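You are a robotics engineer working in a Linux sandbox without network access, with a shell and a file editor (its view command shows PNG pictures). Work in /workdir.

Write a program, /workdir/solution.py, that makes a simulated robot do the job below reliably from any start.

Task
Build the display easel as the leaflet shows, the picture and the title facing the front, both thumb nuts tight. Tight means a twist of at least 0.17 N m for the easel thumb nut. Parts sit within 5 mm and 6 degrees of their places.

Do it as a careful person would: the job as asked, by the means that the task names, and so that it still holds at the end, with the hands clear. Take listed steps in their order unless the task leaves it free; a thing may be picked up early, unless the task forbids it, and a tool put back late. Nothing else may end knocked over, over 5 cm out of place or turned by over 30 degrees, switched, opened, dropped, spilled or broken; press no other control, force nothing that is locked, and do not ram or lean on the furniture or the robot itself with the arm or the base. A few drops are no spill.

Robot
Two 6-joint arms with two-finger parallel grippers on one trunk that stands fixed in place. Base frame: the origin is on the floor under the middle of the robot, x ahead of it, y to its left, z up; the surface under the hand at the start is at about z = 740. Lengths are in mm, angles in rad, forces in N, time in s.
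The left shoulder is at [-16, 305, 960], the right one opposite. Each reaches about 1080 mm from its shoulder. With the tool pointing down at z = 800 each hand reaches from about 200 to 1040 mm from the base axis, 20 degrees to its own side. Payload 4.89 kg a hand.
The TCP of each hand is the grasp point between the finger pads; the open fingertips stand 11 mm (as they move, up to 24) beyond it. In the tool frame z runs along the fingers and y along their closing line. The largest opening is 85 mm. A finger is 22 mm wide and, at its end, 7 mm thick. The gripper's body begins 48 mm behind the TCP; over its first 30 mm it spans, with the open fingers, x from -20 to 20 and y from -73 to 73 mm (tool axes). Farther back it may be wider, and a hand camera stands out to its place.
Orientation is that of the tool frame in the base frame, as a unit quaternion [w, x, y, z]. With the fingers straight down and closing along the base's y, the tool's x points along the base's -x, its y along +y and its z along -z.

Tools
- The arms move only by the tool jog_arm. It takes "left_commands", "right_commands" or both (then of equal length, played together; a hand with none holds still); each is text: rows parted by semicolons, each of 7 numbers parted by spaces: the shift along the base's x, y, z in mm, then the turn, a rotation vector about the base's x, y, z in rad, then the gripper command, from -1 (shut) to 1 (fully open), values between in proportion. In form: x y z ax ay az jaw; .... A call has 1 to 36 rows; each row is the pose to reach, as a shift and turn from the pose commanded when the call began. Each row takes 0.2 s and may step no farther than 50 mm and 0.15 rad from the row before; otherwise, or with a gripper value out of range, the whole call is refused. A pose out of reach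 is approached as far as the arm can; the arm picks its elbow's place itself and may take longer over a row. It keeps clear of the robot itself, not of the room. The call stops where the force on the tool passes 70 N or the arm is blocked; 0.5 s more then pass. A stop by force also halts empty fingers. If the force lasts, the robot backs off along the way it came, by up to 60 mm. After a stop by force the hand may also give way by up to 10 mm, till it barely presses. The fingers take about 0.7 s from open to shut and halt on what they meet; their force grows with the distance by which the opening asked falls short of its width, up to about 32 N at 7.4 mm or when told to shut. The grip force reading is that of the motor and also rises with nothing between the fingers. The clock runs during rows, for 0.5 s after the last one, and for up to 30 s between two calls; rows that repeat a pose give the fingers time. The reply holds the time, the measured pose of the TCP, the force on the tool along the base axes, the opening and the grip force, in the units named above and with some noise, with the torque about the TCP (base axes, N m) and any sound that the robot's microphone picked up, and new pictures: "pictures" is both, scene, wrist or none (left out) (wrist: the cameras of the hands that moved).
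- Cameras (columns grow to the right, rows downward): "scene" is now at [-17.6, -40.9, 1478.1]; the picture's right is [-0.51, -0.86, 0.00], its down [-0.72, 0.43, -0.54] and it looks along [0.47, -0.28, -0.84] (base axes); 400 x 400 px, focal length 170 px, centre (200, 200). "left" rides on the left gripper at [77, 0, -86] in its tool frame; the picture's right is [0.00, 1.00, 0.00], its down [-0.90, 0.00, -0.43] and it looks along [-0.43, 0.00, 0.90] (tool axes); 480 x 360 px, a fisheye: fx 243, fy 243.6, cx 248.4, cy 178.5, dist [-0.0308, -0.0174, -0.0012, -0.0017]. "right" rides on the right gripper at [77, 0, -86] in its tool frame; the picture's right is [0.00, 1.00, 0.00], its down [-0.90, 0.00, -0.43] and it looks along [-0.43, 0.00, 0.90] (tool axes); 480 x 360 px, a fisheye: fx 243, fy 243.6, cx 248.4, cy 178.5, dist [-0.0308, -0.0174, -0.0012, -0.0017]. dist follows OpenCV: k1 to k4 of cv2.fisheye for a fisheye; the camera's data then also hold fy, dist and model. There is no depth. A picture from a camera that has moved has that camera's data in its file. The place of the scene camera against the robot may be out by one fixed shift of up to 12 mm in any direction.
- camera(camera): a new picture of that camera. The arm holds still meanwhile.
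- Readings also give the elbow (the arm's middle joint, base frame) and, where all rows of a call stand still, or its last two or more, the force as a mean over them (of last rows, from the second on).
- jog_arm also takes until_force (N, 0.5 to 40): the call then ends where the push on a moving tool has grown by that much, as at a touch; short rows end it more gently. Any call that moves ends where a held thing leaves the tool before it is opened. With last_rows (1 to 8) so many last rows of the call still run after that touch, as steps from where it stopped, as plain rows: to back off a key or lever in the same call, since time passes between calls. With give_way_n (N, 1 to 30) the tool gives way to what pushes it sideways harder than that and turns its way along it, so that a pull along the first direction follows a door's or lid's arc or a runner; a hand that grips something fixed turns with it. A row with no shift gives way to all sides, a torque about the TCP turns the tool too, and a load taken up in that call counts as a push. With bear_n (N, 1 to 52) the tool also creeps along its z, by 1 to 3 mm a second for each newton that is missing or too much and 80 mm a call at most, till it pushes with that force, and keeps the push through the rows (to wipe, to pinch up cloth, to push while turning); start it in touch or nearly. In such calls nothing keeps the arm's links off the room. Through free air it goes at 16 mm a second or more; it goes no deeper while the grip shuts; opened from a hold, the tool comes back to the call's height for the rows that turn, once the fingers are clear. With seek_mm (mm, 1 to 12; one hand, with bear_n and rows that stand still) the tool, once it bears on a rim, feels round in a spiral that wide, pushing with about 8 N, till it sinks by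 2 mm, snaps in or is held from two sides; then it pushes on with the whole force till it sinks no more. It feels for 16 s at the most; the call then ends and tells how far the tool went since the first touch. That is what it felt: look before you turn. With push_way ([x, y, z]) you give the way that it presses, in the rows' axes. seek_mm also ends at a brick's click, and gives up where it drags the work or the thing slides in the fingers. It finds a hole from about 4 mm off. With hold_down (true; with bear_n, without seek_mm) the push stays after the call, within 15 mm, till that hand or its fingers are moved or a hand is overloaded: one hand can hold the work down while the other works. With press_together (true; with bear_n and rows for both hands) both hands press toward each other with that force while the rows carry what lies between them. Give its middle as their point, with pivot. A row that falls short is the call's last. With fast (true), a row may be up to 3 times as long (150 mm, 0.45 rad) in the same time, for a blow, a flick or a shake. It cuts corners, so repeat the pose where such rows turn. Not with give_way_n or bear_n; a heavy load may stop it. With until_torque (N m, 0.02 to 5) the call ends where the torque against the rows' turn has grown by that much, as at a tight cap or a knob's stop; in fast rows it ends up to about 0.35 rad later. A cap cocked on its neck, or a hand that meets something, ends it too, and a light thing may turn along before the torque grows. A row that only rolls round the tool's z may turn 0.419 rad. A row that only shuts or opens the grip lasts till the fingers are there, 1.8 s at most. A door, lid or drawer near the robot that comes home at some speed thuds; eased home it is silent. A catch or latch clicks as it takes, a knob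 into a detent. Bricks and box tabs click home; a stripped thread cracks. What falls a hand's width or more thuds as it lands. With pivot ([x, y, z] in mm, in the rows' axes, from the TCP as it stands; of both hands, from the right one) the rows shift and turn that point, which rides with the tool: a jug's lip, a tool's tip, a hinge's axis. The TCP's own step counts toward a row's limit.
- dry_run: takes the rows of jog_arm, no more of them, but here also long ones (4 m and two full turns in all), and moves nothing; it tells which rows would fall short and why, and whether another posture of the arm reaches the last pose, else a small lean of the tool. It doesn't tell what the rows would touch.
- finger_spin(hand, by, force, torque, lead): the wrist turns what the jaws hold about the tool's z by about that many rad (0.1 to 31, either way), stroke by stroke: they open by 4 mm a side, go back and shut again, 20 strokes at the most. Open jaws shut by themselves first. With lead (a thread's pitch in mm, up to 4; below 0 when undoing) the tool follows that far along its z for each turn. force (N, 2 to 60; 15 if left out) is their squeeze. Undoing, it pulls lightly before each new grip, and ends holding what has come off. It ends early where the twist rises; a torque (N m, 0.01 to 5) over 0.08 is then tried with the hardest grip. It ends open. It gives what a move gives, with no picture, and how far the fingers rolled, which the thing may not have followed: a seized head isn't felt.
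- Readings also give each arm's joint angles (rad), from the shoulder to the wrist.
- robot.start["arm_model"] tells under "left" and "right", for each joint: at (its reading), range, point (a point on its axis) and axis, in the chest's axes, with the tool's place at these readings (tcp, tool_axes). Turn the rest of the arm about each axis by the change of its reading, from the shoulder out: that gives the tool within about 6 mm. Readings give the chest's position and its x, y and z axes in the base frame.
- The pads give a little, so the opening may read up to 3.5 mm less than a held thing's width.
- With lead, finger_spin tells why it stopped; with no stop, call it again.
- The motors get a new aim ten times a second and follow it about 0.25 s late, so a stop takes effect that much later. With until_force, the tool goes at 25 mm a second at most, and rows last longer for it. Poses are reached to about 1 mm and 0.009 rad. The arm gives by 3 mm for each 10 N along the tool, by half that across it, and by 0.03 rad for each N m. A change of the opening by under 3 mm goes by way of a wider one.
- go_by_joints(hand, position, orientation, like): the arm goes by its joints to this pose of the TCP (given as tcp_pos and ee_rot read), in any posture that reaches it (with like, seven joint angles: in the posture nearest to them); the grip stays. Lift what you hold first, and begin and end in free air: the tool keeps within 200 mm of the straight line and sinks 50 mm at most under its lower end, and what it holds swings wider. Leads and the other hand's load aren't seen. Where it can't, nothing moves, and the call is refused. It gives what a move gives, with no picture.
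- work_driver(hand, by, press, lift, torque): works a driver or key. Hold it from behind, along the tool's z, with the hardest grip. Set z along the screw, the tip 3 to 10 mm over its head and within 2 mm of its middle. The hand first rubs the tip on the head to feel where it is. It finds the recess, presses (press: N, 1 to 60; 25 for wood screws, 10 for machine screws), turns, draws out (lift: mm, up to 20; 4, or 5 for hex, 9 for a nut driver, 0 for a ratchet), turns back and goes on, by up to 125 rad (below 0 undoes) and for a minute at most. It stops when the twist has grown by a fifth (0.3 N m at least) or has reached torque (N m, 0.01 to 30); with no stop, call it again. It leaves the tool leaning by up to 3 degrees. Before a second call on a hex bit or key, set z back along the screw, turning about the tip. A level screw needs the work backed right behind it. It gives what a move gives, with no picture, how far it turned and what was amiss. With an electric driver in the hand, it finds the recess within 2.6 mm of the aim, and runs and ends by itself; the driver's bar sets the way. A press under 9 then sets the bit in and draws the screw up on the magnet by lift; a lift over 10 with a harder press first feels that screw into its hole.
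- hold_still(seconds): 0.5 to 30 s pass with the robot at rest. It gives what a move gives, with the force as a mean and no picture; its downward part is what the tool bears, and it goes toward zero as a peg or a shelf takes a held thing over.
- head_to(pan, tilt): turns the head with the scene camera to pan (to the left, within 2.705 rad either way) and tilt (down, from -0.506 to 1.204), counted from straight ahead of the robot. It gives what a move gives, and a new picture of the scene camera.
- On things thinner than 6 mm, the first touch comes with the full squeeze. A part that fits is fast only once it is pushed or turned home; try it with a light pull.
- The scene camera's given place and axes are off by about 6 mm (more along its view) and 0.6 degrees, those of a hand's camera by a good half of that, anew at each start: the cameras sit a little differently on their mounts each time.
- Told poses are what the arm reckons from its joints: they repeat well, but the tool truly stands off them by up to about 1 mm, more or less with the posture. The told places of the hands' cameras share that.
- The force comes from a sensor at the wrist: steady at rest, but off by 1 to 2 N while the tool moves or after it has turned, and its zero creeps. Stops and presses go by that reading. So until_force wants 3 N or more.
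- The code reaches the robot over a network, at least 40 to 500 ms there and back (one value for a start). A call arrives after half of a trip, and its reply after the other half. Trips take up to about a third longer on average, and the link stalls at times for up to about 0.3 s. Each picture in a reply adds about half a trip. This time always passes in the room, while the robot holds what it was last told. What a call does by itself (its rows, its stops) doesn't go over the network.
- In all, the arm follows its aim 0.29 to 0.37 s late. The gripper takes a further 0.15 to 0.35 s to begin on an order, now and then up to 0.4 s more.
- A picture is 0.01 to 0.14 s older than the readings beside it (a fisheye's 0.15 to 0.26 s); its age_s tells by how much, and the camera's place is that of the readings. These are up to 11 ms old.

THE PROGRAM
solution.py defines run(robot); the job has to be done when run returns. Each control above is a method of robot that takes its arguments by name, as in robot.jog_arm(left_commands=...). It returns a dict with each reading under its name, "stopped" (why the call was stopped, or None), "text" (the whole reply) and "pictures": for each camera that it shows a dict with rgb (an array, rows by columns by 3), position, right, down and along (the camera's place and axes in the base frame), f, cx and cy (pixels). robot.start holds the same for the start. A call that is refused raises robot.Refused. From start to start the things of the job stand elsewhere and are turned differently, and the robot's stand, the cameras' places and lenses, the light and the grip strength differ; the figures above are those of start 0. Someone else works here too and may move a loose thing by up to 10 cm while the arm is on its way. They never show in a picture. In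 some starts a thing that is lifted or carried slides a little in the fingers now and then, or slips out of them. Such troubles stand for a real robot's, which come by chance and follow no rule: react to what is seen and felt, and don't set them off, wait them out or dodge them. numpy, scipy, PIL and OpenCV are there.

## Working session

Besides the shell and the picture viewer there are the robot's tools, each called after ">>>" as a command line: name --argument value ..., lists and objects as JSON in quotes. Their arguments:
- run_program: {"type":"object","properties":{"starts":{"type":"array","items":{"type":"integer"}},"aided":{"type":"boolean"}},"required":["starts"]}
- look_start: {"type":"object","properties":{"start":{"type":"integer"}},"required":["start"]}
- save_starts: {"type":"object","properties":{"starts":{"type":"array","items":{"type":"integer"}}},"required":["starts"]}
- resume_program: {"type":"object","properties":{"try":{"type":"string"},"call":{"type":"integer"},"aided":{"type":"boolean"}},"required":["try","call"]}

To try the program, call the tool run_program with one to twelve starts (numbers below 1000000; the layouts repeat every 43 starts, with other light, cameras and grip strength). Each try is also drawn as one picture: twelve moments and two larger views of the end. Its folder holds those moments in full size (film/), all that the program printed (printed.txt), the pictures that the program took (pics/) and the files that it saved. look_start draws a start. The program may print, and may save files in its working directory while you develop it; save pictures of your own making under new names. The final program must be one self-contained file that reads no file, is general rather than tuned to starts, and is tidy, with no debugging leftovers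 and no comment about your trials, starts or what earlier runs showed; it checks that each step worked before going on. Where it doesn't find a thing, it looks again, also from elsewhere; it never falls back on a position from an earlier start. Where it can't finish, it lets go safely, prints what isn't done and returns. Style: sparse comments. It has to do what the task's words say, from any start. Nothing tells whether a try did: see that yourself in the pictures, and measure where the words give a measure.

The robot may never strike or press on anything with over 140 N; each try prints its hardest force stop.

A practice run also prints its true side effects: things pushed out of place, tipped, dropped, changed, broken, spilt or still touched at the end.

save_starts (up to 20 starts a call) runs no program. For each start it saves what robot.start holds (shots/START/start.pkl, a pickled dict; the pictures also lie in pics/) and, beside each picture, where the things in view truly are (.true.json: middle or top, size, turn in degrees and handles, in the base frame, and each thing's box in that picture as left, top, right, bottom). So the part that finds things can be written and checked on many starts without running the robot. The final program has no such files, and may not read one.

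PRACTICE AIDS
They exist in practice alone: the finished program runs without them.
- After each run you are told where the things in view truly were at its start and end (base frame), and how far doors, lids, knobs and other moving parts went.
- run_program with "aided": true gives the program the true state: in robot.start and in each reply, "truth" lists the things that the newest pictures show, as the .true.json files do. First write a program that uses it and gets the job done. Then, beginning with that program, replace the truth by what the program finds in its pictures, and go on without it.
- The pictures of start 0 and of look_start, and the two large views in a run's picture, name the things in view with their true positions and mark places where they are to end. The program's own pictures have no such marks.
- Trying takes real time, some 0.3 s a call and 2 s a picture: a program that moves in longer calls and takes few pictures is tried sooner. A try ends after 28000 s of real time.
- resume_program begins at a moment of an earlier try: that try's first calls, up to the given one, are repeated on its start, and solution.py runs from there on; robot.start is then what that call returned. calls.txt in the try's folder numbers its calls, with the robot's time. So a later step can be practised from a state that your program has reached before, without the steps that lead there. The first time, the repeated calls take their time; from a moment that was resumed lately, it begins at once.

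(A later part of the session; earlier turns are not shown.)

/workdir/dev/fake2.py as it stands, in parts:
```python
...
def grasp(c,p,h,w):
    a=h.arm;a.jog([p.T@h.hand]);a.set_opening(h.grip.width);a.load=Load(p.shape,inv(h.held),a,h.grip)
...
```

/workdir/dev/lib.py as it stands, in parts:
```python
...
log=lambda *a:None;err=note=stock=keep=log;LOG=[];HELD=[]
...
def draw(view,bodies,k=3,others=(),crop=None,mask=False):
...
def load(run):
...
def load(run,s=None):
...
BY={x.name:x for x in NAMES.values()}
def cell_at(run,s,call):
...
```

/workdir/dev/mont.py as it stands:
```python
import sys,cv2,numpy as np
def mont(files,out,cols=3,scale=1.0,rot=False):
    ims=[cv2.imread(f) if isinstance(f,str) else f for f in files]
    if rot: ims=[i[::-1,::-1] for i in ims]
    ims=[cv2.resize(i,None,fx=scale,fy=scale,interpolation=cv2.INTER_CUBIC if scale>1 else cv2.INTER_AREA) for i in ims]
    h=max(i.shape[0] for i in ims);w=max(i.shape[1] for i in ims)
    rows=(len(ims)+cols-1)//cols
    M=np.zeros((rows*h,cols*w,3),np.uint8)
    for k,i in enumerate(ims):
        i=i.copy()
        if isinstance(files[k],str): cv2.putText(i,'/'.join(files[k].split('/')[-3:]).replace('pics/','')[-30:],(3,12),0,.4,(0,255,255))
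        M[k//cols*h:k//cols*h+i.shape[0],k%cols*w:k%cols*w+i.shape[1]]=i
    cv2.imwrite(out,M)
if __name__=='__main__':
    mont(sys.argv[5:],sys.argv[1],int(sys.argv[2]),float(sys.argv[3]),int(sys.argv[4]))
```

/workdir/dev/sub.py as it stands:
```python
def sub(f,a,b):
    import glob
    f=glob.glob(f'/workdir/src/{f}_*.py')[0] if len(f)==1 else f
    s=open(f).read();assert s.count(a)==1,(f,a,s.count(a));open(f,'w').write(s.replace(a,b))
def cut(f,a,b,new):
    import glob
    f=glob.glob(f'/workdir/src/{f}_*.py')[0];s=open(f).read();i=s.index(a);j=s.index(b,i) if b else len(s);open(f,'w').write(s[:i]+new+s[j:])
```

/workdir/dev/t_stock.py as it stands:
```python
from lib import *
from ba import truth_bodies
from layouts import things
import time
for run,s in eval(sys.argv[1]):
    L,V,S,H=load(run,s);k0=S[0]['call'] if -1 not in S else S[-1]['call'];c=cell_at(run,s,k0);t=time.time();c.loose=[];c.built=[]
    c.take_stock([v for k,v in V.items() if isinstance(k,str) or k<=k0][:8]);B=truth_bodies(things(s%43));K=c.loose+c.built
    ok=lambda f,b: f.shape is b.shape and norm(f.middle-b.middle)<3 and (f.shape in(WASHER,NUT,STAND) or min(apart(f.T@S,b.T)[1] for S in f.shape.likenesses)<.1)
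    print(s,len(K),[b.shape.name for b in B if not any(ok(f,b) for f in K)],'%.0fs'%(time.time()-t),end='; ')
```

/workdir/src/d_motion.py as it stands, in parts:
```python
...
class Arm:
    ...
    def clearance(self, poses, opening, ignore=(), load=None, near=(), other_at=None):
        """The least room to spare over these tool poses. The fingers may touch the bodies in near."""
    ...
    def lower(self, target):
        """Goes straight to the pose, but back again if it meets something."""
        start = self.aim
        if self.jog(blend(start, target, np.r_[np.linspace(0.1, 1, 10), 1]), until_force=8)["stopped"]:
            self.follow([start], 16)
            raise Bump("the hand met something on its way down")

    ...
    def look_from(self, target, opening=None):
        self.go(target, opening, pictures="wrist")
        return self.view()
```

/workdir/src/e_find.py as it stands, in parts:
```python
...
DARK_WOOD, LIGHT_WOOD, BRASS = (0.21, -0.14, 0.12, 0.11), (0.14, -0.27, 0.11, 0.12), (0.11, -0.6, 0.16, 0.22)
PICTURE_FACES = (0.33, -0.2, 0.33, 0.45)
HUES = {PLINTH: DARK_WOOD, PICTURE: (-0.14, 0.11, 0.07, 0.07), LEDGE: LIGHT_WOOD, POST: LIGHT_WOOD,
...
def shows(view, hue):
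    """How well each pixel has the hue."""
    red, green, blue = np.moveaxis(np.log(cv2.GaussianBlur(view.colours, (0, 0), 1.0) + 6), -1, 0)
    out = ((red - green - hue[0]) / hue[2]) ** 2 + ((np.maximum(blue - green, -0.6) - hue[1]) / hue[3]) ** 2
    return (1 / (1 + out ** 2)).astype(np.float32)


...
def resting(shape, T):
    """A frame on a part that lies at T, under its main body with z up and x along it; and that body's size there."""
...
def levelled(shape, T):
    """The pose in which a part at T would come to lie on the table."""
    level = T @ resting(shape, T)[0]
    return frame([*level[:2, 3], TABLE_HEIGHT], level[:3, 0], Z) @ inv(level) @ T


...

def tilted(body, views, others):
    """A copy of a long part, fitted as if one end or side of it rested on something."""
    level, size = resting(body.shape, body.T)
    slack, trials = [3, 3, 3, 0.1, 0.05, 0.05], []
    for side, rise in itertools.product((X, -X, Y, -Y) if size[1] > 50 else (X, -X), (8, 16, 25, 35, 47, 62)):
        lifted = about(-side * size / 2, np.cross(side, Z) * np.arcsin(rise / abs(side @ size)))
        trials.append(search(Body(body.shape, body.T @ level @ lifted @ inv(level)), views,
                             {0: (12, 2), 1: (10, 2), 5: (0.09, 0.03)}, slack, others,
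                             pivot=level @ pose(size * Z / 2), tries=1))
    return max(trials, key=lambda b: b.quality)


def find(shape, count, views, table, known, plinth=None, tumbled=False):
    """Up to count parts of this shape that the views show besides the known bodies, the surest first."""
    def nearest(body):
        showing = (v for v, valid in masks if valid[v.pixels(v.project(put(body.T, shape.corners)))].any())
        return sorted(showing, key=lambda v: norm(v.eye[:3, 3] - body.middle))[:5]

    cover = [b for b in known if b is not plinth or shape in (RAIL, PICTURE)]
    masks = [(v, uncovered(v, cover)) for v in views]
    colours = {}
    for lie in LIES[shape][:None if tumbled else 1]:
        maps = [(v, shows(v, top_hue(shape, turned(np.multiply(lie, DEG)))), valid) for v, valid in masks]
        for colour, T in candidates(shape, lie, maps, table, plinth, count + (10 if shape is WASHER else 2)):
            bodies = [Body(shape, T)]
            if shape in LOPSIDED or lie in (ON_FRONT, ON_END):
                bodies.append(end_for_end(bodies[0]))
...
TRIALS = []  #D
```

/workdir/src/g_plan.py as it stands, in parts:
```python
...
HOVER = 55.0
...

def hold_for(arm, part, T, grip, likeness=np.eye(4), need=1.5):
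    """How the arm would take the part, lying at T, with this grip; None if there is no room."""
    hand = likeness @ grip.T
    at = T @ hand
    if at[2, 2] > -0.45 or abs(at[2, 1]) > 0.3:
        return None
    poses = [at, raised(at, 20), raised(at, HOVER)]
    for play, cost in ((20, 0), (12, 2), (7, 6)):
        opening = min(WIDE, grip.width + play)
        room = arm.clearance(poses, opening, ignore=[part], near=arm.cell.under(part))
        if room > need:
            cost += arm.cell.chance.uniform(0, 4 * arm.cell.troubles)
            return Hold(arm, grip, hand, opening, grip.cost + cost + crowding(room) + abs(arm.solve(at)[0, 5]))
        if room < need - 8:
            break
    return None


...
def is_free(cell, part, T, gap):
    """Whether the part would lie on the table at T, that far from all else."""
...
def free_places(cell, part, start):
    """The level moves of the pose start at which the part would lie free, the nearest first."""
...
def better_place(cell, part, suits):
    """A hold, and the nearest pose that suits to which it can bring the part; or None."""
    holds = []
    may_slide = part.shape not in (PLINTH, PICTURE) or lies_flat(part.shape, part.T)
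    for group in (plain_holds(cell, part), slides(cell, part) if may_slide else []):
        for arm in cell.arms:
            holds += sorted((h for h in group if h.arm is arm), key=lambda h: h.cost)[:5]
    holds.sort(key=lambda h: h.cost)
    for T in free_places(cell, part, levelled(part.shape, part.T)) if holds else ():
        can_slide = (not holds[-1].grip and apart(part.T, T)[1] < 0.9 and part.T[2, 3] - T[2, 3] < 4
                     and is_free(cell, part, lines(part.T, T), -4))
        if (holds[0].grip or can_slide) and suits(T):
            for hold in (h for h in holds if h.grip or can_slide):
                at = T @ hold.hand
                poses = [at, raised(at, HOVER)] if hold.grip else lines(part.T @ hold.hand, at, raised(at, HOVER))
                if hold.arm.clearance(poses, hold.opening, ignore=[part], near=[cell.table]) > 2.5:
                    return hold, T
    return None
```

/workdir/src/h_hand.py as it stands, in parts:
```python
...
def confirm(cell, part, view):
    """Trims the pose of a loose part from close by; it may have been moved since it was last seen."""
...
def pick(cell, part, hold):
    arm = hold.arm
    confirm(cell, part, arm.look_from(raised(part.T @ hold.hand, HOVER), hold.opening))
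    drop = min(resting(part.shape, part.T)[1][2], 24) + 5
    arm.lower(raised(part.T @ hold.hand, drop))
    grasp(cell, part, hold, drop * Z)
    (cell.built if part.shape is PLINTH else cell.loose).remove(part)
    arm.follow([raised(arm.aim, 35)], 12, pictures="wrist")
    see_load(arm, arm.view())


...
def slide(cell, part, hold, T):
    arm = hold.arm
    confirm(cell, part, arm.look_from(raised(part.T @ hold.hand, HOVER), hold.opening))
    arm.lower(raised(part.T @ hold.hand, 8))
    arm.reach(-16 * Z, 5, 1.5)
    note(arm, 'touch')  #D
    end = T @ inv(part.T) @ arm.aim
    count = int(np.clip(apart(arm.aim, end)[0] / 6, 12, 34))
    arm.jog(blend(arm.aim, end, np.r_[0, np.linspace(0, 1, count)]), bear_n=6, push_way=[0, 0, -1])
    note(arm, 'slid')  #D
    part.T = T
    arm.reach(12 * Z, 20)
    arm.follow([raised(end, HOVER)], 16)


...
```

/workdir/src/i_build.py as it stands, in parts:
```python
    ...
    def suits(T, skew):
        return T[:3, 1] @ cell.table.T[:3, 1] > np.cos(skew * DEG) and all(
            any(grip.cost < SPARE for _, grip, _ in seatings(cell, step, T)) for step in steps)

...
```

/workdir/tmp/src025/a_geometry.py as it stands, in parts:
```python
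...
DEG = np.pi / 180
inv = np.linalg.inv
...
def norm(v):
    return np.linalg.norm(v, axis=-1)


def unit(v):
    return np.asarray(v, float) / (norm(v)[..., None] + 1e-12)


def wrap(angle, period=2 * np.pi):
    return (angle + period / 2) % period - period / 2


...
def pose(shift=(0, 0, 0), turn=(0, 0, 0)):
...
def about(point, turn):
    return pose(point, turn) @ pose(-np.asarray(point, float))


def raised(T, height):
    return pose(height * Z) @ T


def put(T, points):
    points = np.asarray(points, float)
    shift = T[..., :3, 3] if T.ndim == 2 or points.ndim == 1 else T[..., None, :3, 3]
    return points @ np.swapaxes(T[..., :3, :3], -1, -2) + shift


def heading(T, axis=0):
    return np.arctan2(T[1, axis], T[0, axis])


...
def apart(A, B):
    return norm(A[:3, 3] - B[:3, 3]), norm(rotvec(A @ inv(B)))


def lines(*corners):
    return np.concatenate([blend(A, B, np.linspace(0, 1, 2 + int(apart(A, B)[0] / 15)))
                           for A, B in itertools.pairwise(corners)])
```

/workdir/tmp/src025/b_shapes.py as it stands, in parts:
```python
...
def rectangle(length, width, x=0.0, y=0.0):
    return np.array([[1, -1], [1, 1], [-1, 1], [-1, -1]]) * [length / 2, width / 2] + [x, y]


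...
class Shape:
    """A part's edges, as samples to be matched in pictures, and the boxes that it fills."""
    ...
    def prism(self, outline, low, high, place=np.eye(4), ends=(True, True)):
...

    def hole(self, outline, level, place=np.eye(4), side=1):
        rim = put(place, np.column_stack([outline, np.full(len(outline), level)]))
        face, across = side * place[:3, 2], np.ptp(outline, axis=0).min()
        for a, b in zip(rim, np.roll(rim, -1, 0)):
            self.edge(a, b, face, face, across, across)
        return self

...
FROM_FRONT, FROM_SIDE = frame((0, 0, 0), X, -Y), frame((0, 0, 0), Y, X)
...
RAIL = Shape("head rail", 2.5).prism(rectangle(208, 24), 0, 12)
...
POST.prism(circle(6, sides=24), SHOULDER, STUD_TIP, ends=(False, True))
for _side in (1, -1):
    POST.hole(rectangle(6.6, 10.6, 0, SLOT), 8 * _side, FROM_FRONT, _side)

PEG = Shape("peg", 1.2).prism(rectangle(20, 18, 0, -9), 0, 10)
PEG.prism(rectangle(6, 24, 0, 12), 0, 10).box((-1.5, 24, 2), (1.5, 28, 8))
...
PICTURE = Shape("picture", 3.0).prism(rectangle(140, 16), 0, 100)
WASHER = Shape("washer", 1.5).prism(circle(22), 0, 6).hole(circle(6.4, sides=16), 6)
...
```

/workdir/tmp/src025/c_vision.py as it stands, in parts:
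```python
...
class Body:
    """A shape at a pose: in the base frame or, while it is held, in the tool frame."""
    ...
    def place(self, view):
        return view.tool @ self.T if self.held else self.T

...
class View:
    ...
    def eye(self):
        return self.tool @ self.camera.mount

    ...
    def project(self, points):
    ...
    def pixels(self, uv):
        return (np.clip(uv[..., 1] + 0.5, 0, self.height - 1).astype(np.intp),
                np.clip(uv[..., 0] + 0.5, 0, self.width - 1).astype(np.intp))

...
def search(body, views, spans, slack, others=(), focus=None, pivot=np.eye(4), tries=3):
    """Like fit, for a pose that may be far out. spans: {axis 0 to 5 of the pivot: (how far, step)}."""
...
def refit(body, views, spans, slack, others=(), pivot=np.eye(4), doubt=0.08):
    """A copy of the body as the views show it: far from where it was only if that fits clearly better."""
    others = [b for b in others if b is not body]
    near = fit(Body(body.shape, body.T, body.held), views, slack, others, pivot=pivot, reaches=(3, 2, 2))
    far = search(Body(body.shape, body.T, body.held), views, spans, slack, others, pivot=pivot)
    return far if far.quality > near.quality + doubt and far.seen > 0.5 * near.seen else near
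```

```bash
cd /workdir; grep -E 'TROUBLE|SLID|SLIP|STOP|FORCED|fallen|turn_over|stand_up|both|missed|rearr|REPICK' runs/026_start104/log.txt | cut -c1-200 | tail -n +31; cd dev; cat > /tmp/a.py <<'E'
from lib import *
ims=[]
for s,k in((100,25),(101,26),(104,25),(106,25)):
    L,V,S,H=load(26,s)
    t=[[t for t in v.reply.get('truth') or [] if t['name']=='display picture'] for kk,v in V.items() if not isinstance(kk,str) and 15<kk<=k]
    t=[x for x in t if x][0][0];print(s,t)
    vs=sorted([v for kk,v in V.items() if not isinstance(kk,str) and 15<kk<=k],key=lambda v:norm(v.project(np.array(t['centre']))-[240,130]))[:2]
    ims+=[draw(v,[],1) for v in vs]
mont(ims,'/workdir/tmp/a.png',4,1)
E
python3 /tmp/a.py 2>&1 | tail || true; cp /tmp/a.py a_.py; python3 a_.py
```

```text
stand_up [474.  122.4 746.8] [-0. -1. -0.] [-0.  0.  1.] true[ 6.1 -1.2  4.7] y-0 t90
 both #139 r [397.8  72.4 844.8] w 0.0 F [-3.8, -3.2, 0.0] M [-0.13, 0.07, -0.09]
 both #139 l [520.  197.1 846.2] w 0.0 F [3.2, 3.3, -1.0] M [0.06, -0.08, 0.05]
 both #140 r [379.2  54.1 844.2] w 0.0 F [-6.4, 0.3, 0.9] M [-0.4, -0.14, -0.03]
 both #140 l [536.7 129.8 844.6] w 0.0 F [11.1, 2.1, 4.6] M [-0.39, 0.08, 0.2]
 both #141 r [379.1  53.9 806. ] w 0.0 F [-5.1, -2.5, -0.5] M [-0.03, 0.05, 0.12]
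 both #141 l [536.3 130.3 805.9] w 0.0 F [4.6, 2.5, -0.6] M [0.04, -0.1, -0.14]
fallen picture [447.9 106.7 790.1] [-0. -0.  1.] 0.68 true[ 0.2  0.2 -0.1] y0 t0
fallen picture [447.7 107.8 789.5] [ 0. -0.  1.] 0.52 true[-0.1 -0.8  0.5] y0 t0
 STOP #165 l [433.9  99.7 874.3] w 0.0 F [0.6, -0.5, -0.6] M [0.08, 0.08, -0.01] stopped in row 8 (left hand): the held thing left the tool; the commanded pose is now the measured one
TROUBLE the picture slipped out of the fingers #166
fallen picture [446.3 106.  790. ] [-0. -0.  1.] 0.69 true[0.2 1.  0. ] y-0 t0
fallen picture [446.4 106.2 789.6] [-0. -0.  1.] 0.54 true[0.  0.9 0.4] y-0 t0
REPICKED true[0.7 0.5 0.8] y-0 t0
Traceback (most recent call last):
  File "/tmp/a.py", line 1, in <module>
    from lib import *
ModuleNotFoundError: No module named 'lib'
100 {'name': 'display picture', 'centre': [694.0, -130.0, 761.0], 'size': [140.0, 16.0, 100.0], 'yaw': -11.0, 'tilt': 78, 'foot_top_z': [740.0, 783.0]}
101 {'name': 'display picture', 'centre': [616.0, 126.0, 772.0], 'size': [140.0, 16.0, 100.0], 'yaw': 54.0, 'tilt': 82, 'foot_top_z': [740.0, 805.0]}
104 {'name': 'display picture', 'centre': [509.0, 130.0, 764.0], 'size': [140.0, 16.0, 100.0], 'yaw': 44.0, 'tilt': 90, 'foot_top_z': [756.0, 772.0]}
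106 {'name': 'display picture', 'centre': [535.0, -181.0, 772.0], 'size': [140.0, 16.0, 100.0], 'yaw': 39.0, 'tilt': 81, 'foot_top_z': [748.0, 796.0]}
```

View /workdir/tmp/a.png

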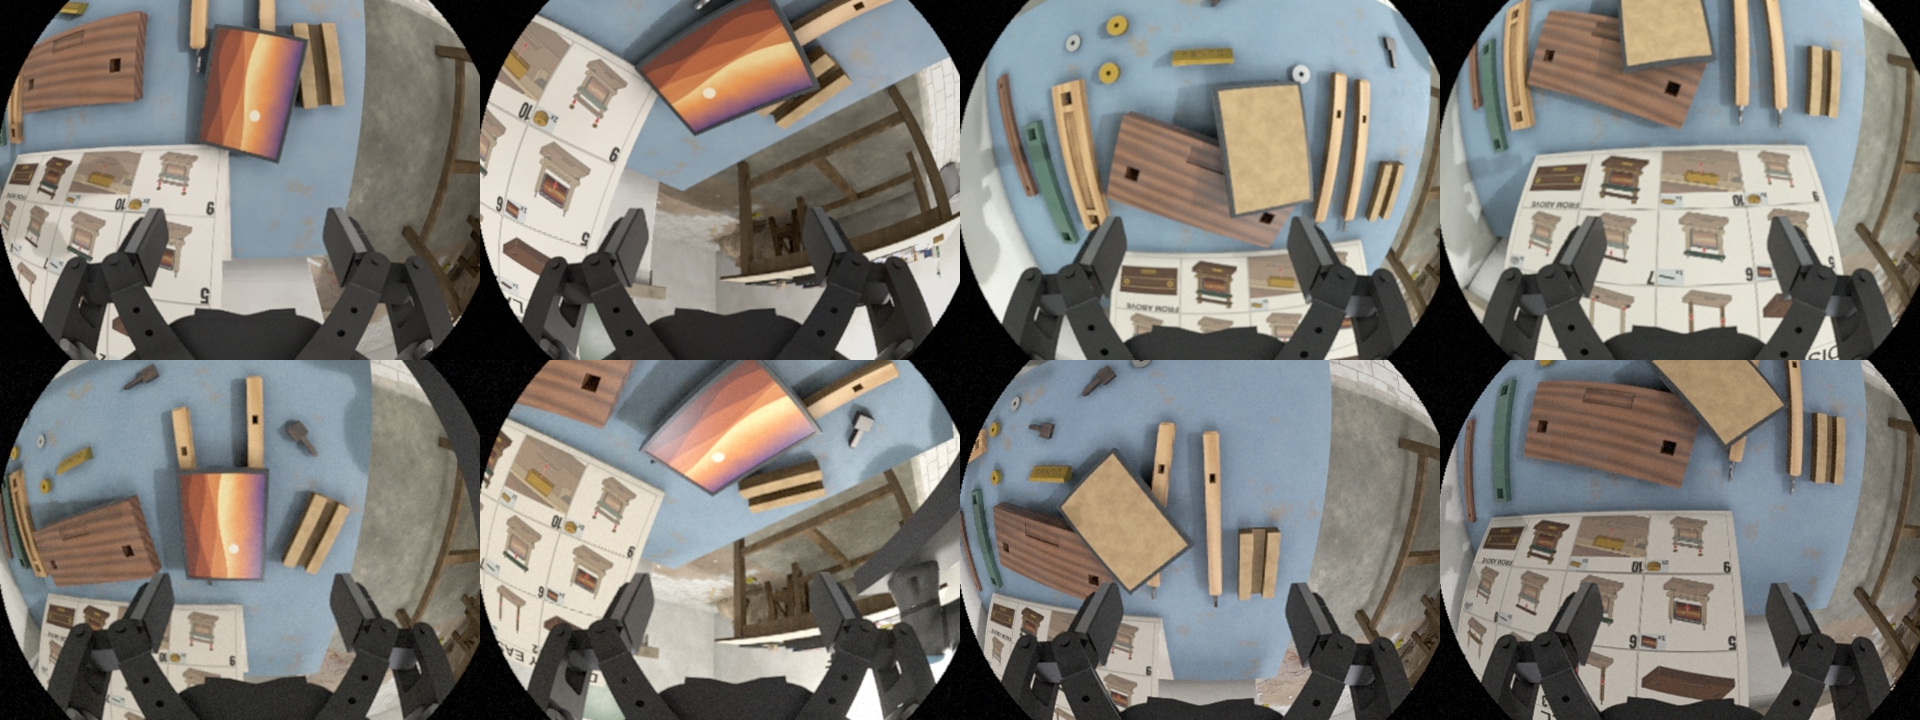

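```bash
cd /workdir; for d in runs/01[89]* runs/02[0-5]*; do n=$(grep -c FORCED $d/log.txt 2>/dev/null); echo -n "$(basename $d) f$n: "; grep -B1 -E 'TROUBLE.*slipped|SLIP at' $d/log.txt | grep -v '^--' | awk '/FORCED/{f=1;next} /slipped|SLIP at/{if(!f)printf "%s|",$3; f=0}'; echo; done | awk 'NF>2' ; ls -d runs/01[89]* runs/02[0-5]* | wc -l; cat dev/slips.py
```

```text
018_start3 f0: ledge|
019_start27 f0: clamp|
019_start38 f0: post|post|post|
020_start3 f0: peg|
023_start13 f4: thumb|
023_start30 f0: picture|
023_start5 f4: post|thumb|
025_start104 f0: post|post|post|peg|washer|thumb|title|
025_start106 f0: post|
025_start111 f0: washer|
025_start112 f0: thumb|
49
import sys;sys.path.insert(0,'/workdir/dev')
from lib import *
for f in sorted(glob.glob('../runs/0*/log.pkl')):
    n=f.split('/')[2]
    if int(n[:3])<int(sys.argv[1]): continue
    try: st,L,S=pickle.load(open(f,'rb'))[:3]
    except Exception: continue
    o=[]
    for h in ('left','right'):
        held=None
        for k,(nm,kw,r) in enumerate(L):
            if h+'_grip_width' not in r: continue
            w=r[h+'_grip_width'];cmd=kw.get(h+'_commands')
            if cmd:
                jaw=float(cmd.split()[-1]);want=(jaw+1)*42.5
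                if held is None and w>want+6 and len(cmd.split(';'))==3: held=(k,w,r['time_s'],np.array(r[h+'_tcp_pos']),jaw)
                elif held and jaw>held[4]+.01: held=None
            if nm=='finger_spin': held=None
            if held and w<held[1]-5:
                o.append('w%.0f #%d +%dcalls +%.0fs d%s'%(held[1],k+1,k-held[0],r['time_s']-held[2],(r[h+'_tcp_pos']-held[3]).round()));held=None
    print(n[:3],n[9:],len(L),*o,end='\n' if o else ' | ')grep: runs/024_start41/log.txt: No such file or directory
```

```bash
cd /workdir/dev; python3 slips.py 18 | tr '|' '\n' | grep ' w' ; grep -A12 'picture slipped' ../runs/023_start30/log.txt | cut -c1-160
```

```text
018 3 273 w44 #109 +1calls +2s d[-0. -0. 35.]
 019 27 613 w30 #402 +2calls +6s d[-12.  38. 187.]
 019 38 289 w16 #29 +2calls +5s d[ 16. -13. 118.] w16 #108 +2calls +5s d[  7.  -8. 137.] w16 #285 +2calls +5s d[ 26. -48. 116.]
 020 3 2411 w20 #86 +2calls +5s d[44. 30. 35.]
 023 13 390 w24 #254 +1calls +2s d[-1. -0. 12.]
023 30 389 w16 #159 +2calls +7s d[-124. -162.   92.]
 023 5 395 w16 #25 +1calls +3s d[-0.  0. 35.] w23 #332 +1calls +2s d[ 0. -0. 36.]
 025 104 543 w16 #13 +1calls +2s d[-0.  0. 34.] w16 #37 +1calls +2s d[ 0.  0. 35.] w16 #69 +1calls +3s d[-0. -0. 34.] w20 #106 +2calls +6s d[ 223. -154.   46.] w20 #227 +2calls +6s d[122. 108. 213.] w25 #335 +2calls +5s d[  6. 112. 128.] w64 #493 +2calls +5s d[76. 63. 57.]
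 025 106 342 w16 #51 +2calls +5s d[ 11.  -6. 134.]
 025 111 306 w21 #175 +2calls +7s d[163. 185. 211.]
025 112 324 w25 #250 +2calls +6s d[142. 121. 225.]
 025 117 358 w44 #327 +1calls +3s d[-0. -0.  0.]
 026 104 191 w16 #165 +1calls +3s d[-0.  0. 35.]
TROUBLE the picture slipped out of the fingers #159
fallen picture [ 519.4 -107.8  790.2] [ 0. -0.  1.] 0.71 true[-0.3 -0.4 -0.2] y-0 t0
stock (15, 'MISS', [], 'FALSE', [])
fallen picture [ 519.5 -107.6  789.5] [ 0. -0.  1.] 0.61 true[-0.3 -0.6  0.5] y-0 t0
stock (15, 'MISS', [], 'FALSE', [('thumb nut', array([ 417.9, -359.8,  746.9])), ('thumb nut', array([ 366.5, -346.4,  746.8]))])
site 0.91 397 true[-0.7 -0.5  0.7] y-0 t0
confirm #173 picture [-0.1 -0.4  0. ] 0.86 105 q 0.75/47 true[-0.5 -0.2  0.5] y-0 t0
 shut #179 l [ 504.9 -101.7  839.9] w 16.0 F [0.1, 0.1, 0.4] M [0.04, -0.02, 0.0]
 plinth [-0.8 -0.8 -0. ] 0.05 0.99 96 true[0.1 0.3 0.7] y-0 t0
 guide [-0.   0.1] 0.88 168 true[ 1.   0.2 -0. ] y0 t0
 plinth [-0.9 -0.7 -0. ] 0.02 0.92 293 true[0.2 0.1 0.7] y-0 t0
 guide [-0.  0.] 0.92 232 true[1.1 0.1 0. ] y0 t0
 dab [0. 0.] miss [-0.   0.1] stop 4.4 2.8 [-1.8  0.1  2.4] False true[-2.9 -0.9  3. ] y1 t2
```

```bash
cd /workdir/dev; cat > a_.py <<'E'
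from lib import *
ims=[]
for s,k in((100,25),(101,26),(104,25),(106,25)):
    L,V,S,H=load(26,s)
    t=[[t for t in v.reply.get('truth') or [] if t['name']=='display picture'] for kk,v in V.items() if not isinstance(kk,str) and 15<kk<=k]
    t=[x for x in t if x][0][0]
    v=sorted([v for kk,v in V.items() if not isinstance(kk,str) and 15<kk<=k],key=lambda v:norm(v.project(np.array(t['centre']))-[240,130]))[0]
    red, green, blue = np.moveaxis(np.log(cv2.GaussianBlur(v.colours, (0, 0), 1.0) + 6), -1, 0)
    T=pose(t['centre'],t['yaw']*DEG*Z)
    for y in (-38,-25,-12,0,12,25,38)[::1 if s in(100,104) else 3]:
        at=v.pixels(v.project(put(T,[(x,y,8) for x in (-45,-15,15,45)])))
        print(s,y,(red-green)[at],(blue-green)[at],green[at])
    P=S[0]['built'][0][1] if 0 in S else list(S.values())[0]['built'][0][1]
    at=v.pixels(v.project(put(P,[(40,y,30) for y in range(-15,40,7)])));print('plinth',(red-green)[at],(blue-green)[at],green[at].mean())
    ims+=[draw(v,[],1)]+[cv2.cvtColor((255*shows(v,h)).astype(np.uint8),cv2.COLOR_GRAY2BGR) for h in(PICTURE_FACES,(0.4,-0.38,0.42,0.19))]
mont(ims,'/workdir/tmp/a.png',6,.6)
E
python3 a_.py
```

```text
100 -38 [0.51 0.48 0.46 0.45] [-0.14 -0.1  -0.11 -0.12] [3.97 3.93 3.93 3.93]
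100 -25 [0.57 0.57 0.55 0.56] [-0.24 -0.31 -0.36 -0.25] [4.17 4.29 4.41 4.15]
100 -12 [0.43 0.57 0.53 0.42] [-0.43 -0.39 -0.41 -0.45] [4.71 4.41 4.47 4.7 ]
100 0 [0.02 0.05 0.06 0.33] [-0.3  -0.32 -0.32 -0.44] [5.28 5.24 5.23 4.8 ]
100 12 [0.26 0.36 0.28 0.31] [-0.46 -0.53 -0.45 -0.5 ] [5.01 4.9  4.97 4.95]
100 25 [0.43 0.44 0.44 0.43] [-0.17 -0.18 -0.13 -0.18] [4.64 4.64 4.6  4.64]
100 38 [0.32 0.34 0.36 0.34] [0.48 0.4  0.37 0.41] [4.24 4.27 4.28 4.23]
plinth [0.21 0.23 0.22 0.23 0.26 0.25 0.25 0.22] [-0.14 -0.17 -0.16 -0.17 -0.19 -0.16 -0.19 -0.14] 4.3675766
101 -38 [0.1  0.11 0.1  0.1 ] [-0.26 -0.26 -0.26 -0.25] [5.12 5.06 5.09 5.11]
101 0 [0.1  0.1  0.1  0.11] [-0.26 -0.25 -0.26 -0.26] [5.1  5.11 5.1  5.07]
101 38 [0.08 0.11 0.1  0.1 ] [-0.19 -0.26 -0.27 -0.25] [5.01 5.02 5.06 5.11]
plinth [0.18 0.23 0.2  0.21 0.25 0.22 0.24 0.21] [-0.08 -0.13 -0.1  -0.13 -0.15 -0.13 -0.16 -0.1 ] 4.543931
104 -38 [0.55 0.49 0.46 0.47] [-0.2  -0.11 -0.08 -0.07] [4.06 4.   4.03 4.  ]
104 -25 [0.59 0.57 0.53 0.54] [-0.29 -0.33 -0.3  -0.2 ] [4.21 4.31 4.5  4.28]
104 -12 [0.43 0.55 0.49 0.37] [-0.42 -0.34 -0.33 -0.36] [4.76 4.53 4.62 4.84]
104 0 [-0.02 -0.02  0.08  0.31] [-0.26 -0.25 -0.26 -0.34] [5.36 5.35 5.23 4.92]
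104 12 [0.16 0.24 0.08 0.18] [-0.36 -0.39 -0.15 -0.28] [5.16 5.07 5.25 5.14]
104 25 [0.4  0.38 0.34 0.31] [-0.16 -0.17 -0.06 -0.11] [4.78 4.84 4.87 4.94]
104 38 [0.29 0.28 0.2  0.14] [0.47 0.38 0.32 0.27] [4.39 4.49 4.66 4.79]
plinth [0.2  0.23 0.22 0.22 0.22 0.24 0.24 0.2 ] [-0.14 -0.15 -0.14 -0.17 -0.17 -0.15 -0.16 -0.15] 4.340708
106 -38 [0.1  0.09 0.1  0.08] [-0.29 -0.28 -0.29 -0.28] [4.78 4.94 4.93 5.02]
106 0 [0.08 0.08 0.08 0.11] [-0.27 -0.29 -0.28 -0.27] [5.01 4.98 4.99 4.92]
106 38 [0.09 0.11 0.1  0.09] [-0.28 -0.28 -0.28 -0.29] [4.94 4.91 4.92 4.97]
plinth [0.19 0.21 0.21 0.21 0.22 0.24 0.22 0.21] [-0.13 -0.16 -0.14 -0.16 -0.19 -0.17 -0.17 -0.14] 4.3932714
```

View /workdir/tmp/a.png

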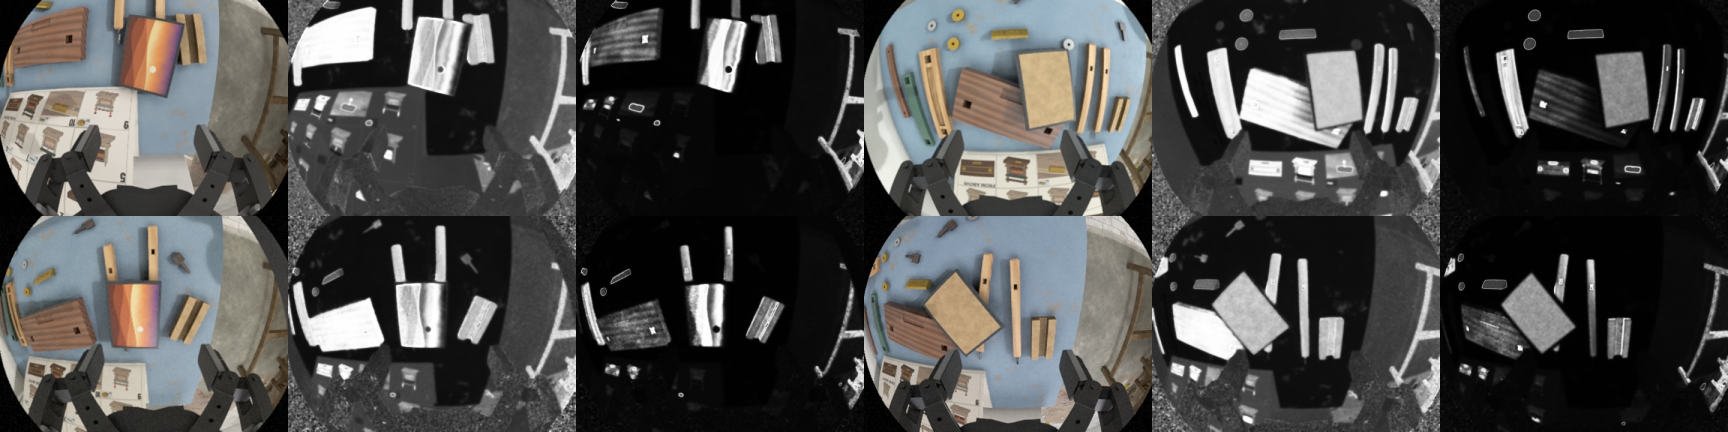

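```bash
cd /workdir/dev; cat sub.py; cat > a_.py <<'E'
from lib import *
ims=[]
for run,s in((25,100),(25,101),(25,105),(25,107)):
    L,V,S,H=load(run,s)
    ks=[k for k in S if any(n=='picture' for n,T in S[k]['built'])]
    x=S[min(ks)];B=[Body(BY[n],T) for n,T in x['built']];P=B[-1]
    vs=[v for k,v in V.items() if not isinstance(k,str) and k<=x['call']][-2:]
    out=[]
    for w in (0,3,4,4.5,5,5.5,6,7):
        sh=Shape("picture", 3.0).prism(rectangle(140, 16), 0, 100)
        if w:
            for side in (1,-1): sh.hole(rectangle(140-2*w,100-2*w,0,50),8*side,FROM_FRONT,side)
            sh.samples[len(PICTURE.samples):,12:14]=12
        b=search(Body(sh,P.T),vs,{0:(4,1),2:(4,1)},[2,2,2,.02,.02,.02],B[:-1]);out.append('%.1f:%.2f'%(w,b.quality))
        if w==5: ims.append(draw(vs[-1],[b],4,B[:-1],crop=300));print((inv(P.T)@b.T)[:3,3])
    print(out)
mont(ims,'/workdir/tmp/a.png',4,.8)
E
python3 a_.py
```

```text
def sub(f,a,b):
    import glob
    f=glob.glob(f'/workdir/src/{f}_*.py')[0] if len(f)==1 else f
    s=open(f).read();assert s.count(a)==1,(f,a,s.count(a));open(f,'w').write(s.replace(a,b))
def cut(f,a,b,new):
    import glob
    f=glob.glob(f'/workdir/src/{f}_*.py')[0];s=open(f).read();i=s.index(a);j=s.index(b,i) if b else len(s);open(f,'w').write(s[:i]+new+s[j:])
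[-0.49  1.21 -0.62]
['0.0:0.80', '3.0:0.66', '4.0:0.76', '4.5:0.79', '5.0:0.80', '5.5:0.76', '6.0:0.71', '7.0:0.66']
[-0.97 -0.27  0.02]
['0.0:0.83', '3.0:0.65', '4.0:0.72', '4.5:0.74', '5.0:0.80', '5.5:0.78', '6.0:0.74', '7.0:0.72']
[ 0.17  1.92 -0.56]
['0.0:0.84', '3.0:0.69', '4.0:0.70', '4.5:0.74', '5.0:0.81', '5.5:0.84', '6.0:0.78', '7.0:0.68']
[-1.34  1.7  -0.45]
['0.0:0.76', '3.0:0.60', '4.0:0.64', '4.5:0.72', '5.0:0.76', '5.5:0.77', '6.0:0.74', '7.0:0.65']
```

View /workdir/tmp/a.png

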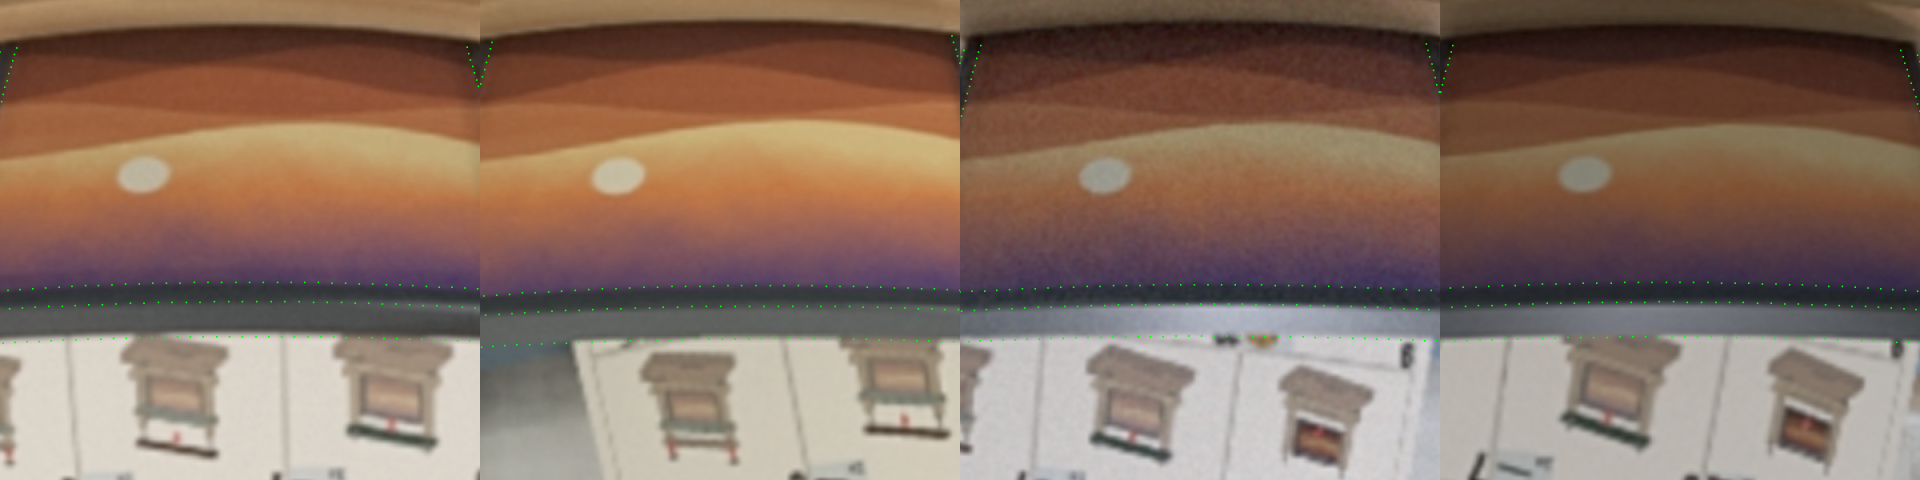

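```bash
cd /workdir/dev; cat > a_.py <<'E'
from sub import *
sub('b','''    def hole(self, outline, level, place=np.eye(4), side=1):''','''    def hole(self, outline, level, place=np.eye(4), side=1, across=None):''')
sub('b','''face, across = side * place[:3, 2], np.ptp(outline, axis=0).min()''','''face, across = side * place[:3, 2], across or np.ptp(outline, axis=0).min()''')
sub('b','''0, 100)
WASHER''','''0, 100)
for _side in (1, -1):
    PICTURE.hole(rectangle(130, 90, 0, 50), 8 * _side, FROM_FRONT, _side, 12)
WASHER''')
sub('e','''PICTURE_FACES = (0.33, -0.2, 0.33, 0.45)''','''PICTURE_FACES = (0.08, -0.28, 0.1, 0.1), (0.48, -0.3, 0.17, 0.3), (0.25, -0.45, 0.2, 0.13), (0.35, 0.3, 0.15, 0.35)''')
sub('e','''    """How well each pixel has the hue."""''','''    """How well each pixel has the hue, or one of several."""''')
sub('e','''    out = ((red - green - hue[0]) / hue[2]) ** 2 + ((np.maximum(blue - green, -0.6) - hue[1]) / hue[3]) ** 2
''','''    out = np.min([((red - green - r) / dr) ** 2 + ((np.maximum(blue - green, -0.6) - b) / db) ** 2
                  for r, b, dr, db in np.reshape(hue, (-1, 4))], 0)
''')
cut('e','def tilted(','def find(','''def tilted(body, views, others):
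    """A copy of a long part, fitted as if one end or side of it rested on something."""
    level, size = resting(body.shape, body.T)
    lifts = [about(-side * size / 2, np.cross(side, Z) * np.arcsin(rise / size[0]))
             for side in (X, -X) for rise in (8, 16, 25, 35, 47, 62)]
    spans, slack = {0: (12, 2), 1: (10, 2), 5: (0.09, 0.03)}, [3, 3, 3, 0.1, 0.05, 0.05]
    if size[1] > 50:
        lifts += [raised(about(size * Z / 2, tilt * X), size[1] / 2 * abs(np.sin(tilt)) + 6) for tilt in np.arange(-7, 8) / 5]
        spans, slack = {0: (15, 3), 1: (18, 3), 2: (12, 6), 5: (0.16, 0.04)}, [5, 5, 5, 0.15, 0.15, 0.1]
    pivot = level @ pose(size * Z / 2)
    best = max((search(Body(body.shape, body.T @ level @ lift @ inv(level)), views, spans, slack, others,
                       pivot=pivot, tries=1) for lift in lifts), key=lambda b: b.quality)
    return refit(best, views, {2: (4, 2), 3: (0.1, 0.05), 4: (0.09, 0.03)}, slack, others, pivot, 0.02)


''')
sub('e','''if b is not plinth or shape in (RAIL, PICTURE)]''','''if b is not plinth or shape is RAIL or (shape is PICTURE and not tumbled)]''')
E
python3 a_.py; cat > t_pic.py <<'E'
from lib import *
import time,re
ims=[]
for run,s in eval(sys.argv[1]):
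    L,V,S,H=load(run,s);txt=open(f'../runs/{run:03d}_start{s}/log.txt').read()
    k=int(re.findall(r'FORCED picture.*\nTROUBLE.*#(\d+)',txt)[0]);c=cell_at(run,s,k)
    vs=[v for kk,v in V.items() if not isinstance(kk,str) and k<kk][:int(sys.argv[2])]
    t=[t for v in vs for t in v.reply.get('truth') or [] if t['name']=='display picture']
    t0=time.time();F=find(PICTURE,1,vs,c.table,[c.leaflet]+c.built,c.plinth,True)
    if not t: print(s,'no truth',F);continue
    t=t[0]
    print(s,t['centre'],t['tilt'],[(f.middle-t['centre'],round(np.arccos(f.T[2,2])/DEG),round(wrap(heading(f.T)/DEG-t['yaw'],360)),'%.2f'%f.quality) for f in F],'%.0fs'%(time.time()-t0))
    if len(sys.argv)>3:
        for b,col in TRIALS[-1].items(): print('   ',b.middle-t['centre'],b.T[2,:3],'c%.2f q%.2f m%.2f'%(col,b.quality,b.match))
    v=min(vs,key=lambda v:norm(v.project(np.array(t['centre']))-[240,130]));ims.append(draw(v,F,1,c.built))
mont(ims,'/workdir/tmp/a.png',4,1)
E
python3 t_pic.py '[(26,s) for s in (100,101,104,106)]' 7
```

```text
100 [694.0, -130.0, 761.0] 78 [(array([-0.09, -0.38, -0.86]), 78, 0, '0.69')] 18s
101 [616.0, 126.0, 772.0] 82 [(array([ 0.09,  0.23, -0.63]), 82, 0, '0.66')] 19s
104 [509.0, 130.0, 764.0] 90 [(array([ 0.6 , -0.91, -1.83]), 92, 0, '0.64')] 27s
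106 [535.0, -181.0, 772.0] 81 [(array([-1.08, -0.11,  0.65]), 81, 0, '0.72')] 26s
```

```bash
cd /workdir/dev; cat > a_.py <<'E'
from sub import *
sub('g','''def hold_for(''','''def backed(at, by):
    """The tool pose drawn back upward, in the plane between the fingers."""
    return pose(by * unit(Z - at[2, 1] * at[:3, 1])) @ at


def hold_for(''')
sub('g','''abs(at[2, 1]) > 0.3:''','''abs(at[2, 1]) > (0.75 if part.shape is PICTURE else 0.3):''')
sub('g','''poses = [at, raised(at, 20), raised(at, HOVER)]''','''poses = [at, backed(at, 20), backed(at, HOVER)]''')
cut('g','''    for T in free_places(cell, part, levelled(part.shape, part.T)) if holds else ():''',None,'''    flat = levelled(part.shape, part.T)
    low = part.shape is PICTURE or part.T[2, 3] - flat[2, 3] < 4
    for T in free_places(cell, part, flat) if holds else ():
        slid = T @ inv(flat) @ part.T
        can_slide = low and not holds[-1].grip and apart(flat, T)[1] < 0.9 and is_free(cell, part, lines(part.T, slid), -4)
        if (holds[0].grip or can_slide) and suits(T):
            for hold in (h for h in holds if h.grip or can_slide):
                at = (T if hold.grip else slid) @ hold.hand
                poses = [at, raised(at, HOVER)] if hold.grip else lines(part.T @ hold.hand, at, raised(at, HOVER))
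                if hold.arm.clearance(poses, hold.opening, ignore=[part], near=[cell.table]) > 2.5:
                    return hold, T
    return None
''')
sub('h','''    confirm(cell, part, arm.look_from(raised(part.T @ hold.hand, HOVER), hold.opening))
    drop = min(resting(part.shape, part.T)[1][2], 24) + 5
    arm.lower(raised(part.T @ hold.hand, drop))
    grasp(cell, part, hold, drop * Z)
''','''    confirm(cell, part, arm.look_from(backed(part.T @ hold.hand, HOVER), hold.opening))
    at = part.T @ hold.hand
    over = backed(at, min(resting(part.shape, part.T)[1][2], 24) + 5)
    arm.lower(over)
    grasp(cell, part, hold, over[:3, 3] - at[:3, 3])
''')
sub('h','''end = T @ inv(part.T) @ arm.aim''','''end = T @ inv(levelled(part.shape, part.T)) @ arm.aim''')
E
python3 a_.py; cat fake2.py | head -80; time python3 fake2.py 'range(100,112)' picture 2>&1 | tail -30
```

```text
import lib,time,io
from lib import *
from fake import cell_for
rng=None;o=[];W={}
def jog(a,poses,**k):
    T=np.reshape(poses,(-1,4,4));r=a.cell.reading;a.aim=T[-1];q=Rotation.from_matrix(T[-1,:3,:3]).as_quat()
    r[a.name+'_tcp_pos']=T[-1,:3,3];r[a.name+'_ee_rot']=[q[3],*q[:3]];r[a.name+'_grip_width']=a.load.width if a.load else (a.jaw+1)*42.5;r['stopped']=None
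    return r
Arm.jog=jog;Arm.view=lambda a:None
lib.as_seen=lib.confirm=lib.see_load=lib.check=Cell.see_easel=Cell.take_stock=lambda *a:None
lib.see_seat=lambda c,s,a,v:c.plinth.T@s.seat
def fe(c):
    [c.look_at(put(c.plinth.T, (x, 0, 30)), (300, 360, 420), (30, 15, 40, 0)) for x in (70, -70)];c.site=c.plinth.T
Cell.find_easel=fe
lib.refit=lambda b,*a,**k:(setattr(b,'match',1 if W.setdefault('sq',0) else 0),W.update(sq=1),b)[2]
def grasp(c,p,h,w):
    a=h.arm;a.jog([p.T@h.hand]);a.set_opening(h.grip.width);a.load=Load(p.shape,inv(h.held),a,h.grip)
lib.grasp=grasp
_pick=pick
def pick(c,p,h):
    _pick(c,p,h)
    if p.shape.name in W['drop']:
        W['drop'].remove(p.shape.name);h.arm.load=None;s=p.shape
        lies=[l for l in LIES[s] if l!=ON_END or s is PEG];lie=lies[rng.integers(len(lies))]
        for k in range(3000):
            R=turned(np.multiply(lie,DEG))@(turned(rng.integers(4)*np.pi/2*Z) if s is POST else turned(rng.integers(2)*np.pi*Z) if s is PICTURE else np.eye(4))
            yaw=heading(p.T@resting(s,p.T)[0])-heading(R@resting(s,R)[0])+rng.normal(0,.4 if s.length>100 else 3)
            m=p.middle+(c.plinth.middle-p.middle)*rng.choice([0,0,rng.uniform(),1.1])+rng.normal(0,25+k/20,3)
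            T=levelled(s,pose(m,yaw*Z)@R@pose(-s.middle))
            if is_free(c,p,T,1):break
        c.loose.append(Body(s,T));o.append('[%s %d,%d @%s]'%(s.name[-5:],*lie[:2],put(inv(c.plinth.T),put(T,s.middle))[:2].round().astype(int)))
        raise Slip(s,m)
lib.pick=pick
def both(c,A,B,n,**k):
    for a in c.arms: a.jog([B@inv(A)@a.aim])
lib.carry_between=both;_reach=Arm.reach;Arm.reach=lambda a,s,f,p=3,**k:_reach(a,s/2,f)+3 if f==7 else _reach(a,s,f)
def feel(s,a,seat): a.jog([seat@inv(a.load.T)]);return True
lib.feel_in=feel
def tight(c,s):
    a,g=reach_round(c,s,c.plinth.T@s.seat);let_go(a,44,s.way_out);return True
lib.tighten=tight
def lg(*a):
    if a[0]=='stand_up': o.append('S')
    if a[0]=='TROUBLE' and 'slipped' not in str(a[1]) and 'stood' not in str(a[1]): o.append('T:'+str(a[1])[:22])
    if a[0] in('rearrange','turn_over'): o.append(a[0][0]+a[1][-4:])
lib.log=lg
def setup(k,drop):
    global rng
    rng=np.random.default_rng(k);c=cell_for(k%43);c.reading=dict(c.reading);W.clear();W['drop']=list(drop);o.clear()
    c.furnish(Body(TABLE,pose(rng.normal(0,2,3)*[1,1,0])@c.table.T),Body(LEAFLET,pose(rng.normal(0,2,3)*[1,1,0])@c.leaflet.T))
    for b in c.loose+c.built:
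        if b.shape not in(PICTURE,STAND): b.T=pose(rng.normal(0,.7,3)*[1,1,.4])@b.T
    b=rng.choice([b for b in c.loose+c.built if b.shape not in(PICTURE,STAND)])
    for _ in range(200):
        T=pose(unit(rng.normal(0,1,3)*[1,1,0])*rng.uniform(25,100))@about(b.middle,rng.normal(0,.15)*Z)@b.T
        if is_free(c,b,T,3): b.T=T;break
    return c
if __name__=='__main__':
  for k in eval(sys.argv[1]):
    c=setup(k,sys.argv[2:]);t=time.time();ok=True
    with contextlib.redirect_stdout(io.StringIO()):
        try:
            for j in jobs_for(c):
                n=len(o);persist(c,*j)
                if sys.argv[2:] and not W['drop']: break
            stand_clear(c)
        except Stuck as e: ok=False;o[:n]=[];o.append('FAIL '+j[0])
    if not ok or any(x[:2]=='T:' for x in o): print('\n%d'%k,*[x for i,x in enumerate(o) if x not in o[max(0,i-3):i] and (not ok or x[0] in'T[')],flush=True)
    else: print('%d:%.0fs'%(k,time.time()-t),end=' ',flush=True)
100:8s 101:7s 102:31s 103:15s 104:5s 105:7s 106:16s 107:6s 108:9s 109:7s 110:6s 111:13s 
real	2m11.152s
user	2m10.012s
sys	0m0.244s
```

```bash
cd /workdir/dev; time python3 t_stock.py '[(25,s) for s in (100,101,104,105,106,107,109,111,112,114,115,117)]+[(23,s) for s in (5,6,9,10,13,30,41)]'
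```

```text
100 15 [] 8s; 101 15 [] 8s; 104 15 [] 8s; 105 15 [] 8s; 106 15 [] 7s; 107 15 [] 8s; 109 15 [] 8s; 111 15 [] 8s; 112 15 [] 7s; 114 15 [] 7s; 115 15 [] 7s; 117 15 [] 7s; 5 15 [] 7s; 6 15 [] 7s; 9 15 [] 7s; 10 15 [] 7s; 13 15 [] 8s; 30 15 [] 7s; 41 15 [] 7s; 
real	2m25.561s
user	2m22.580s
sys	0m2.271s
```

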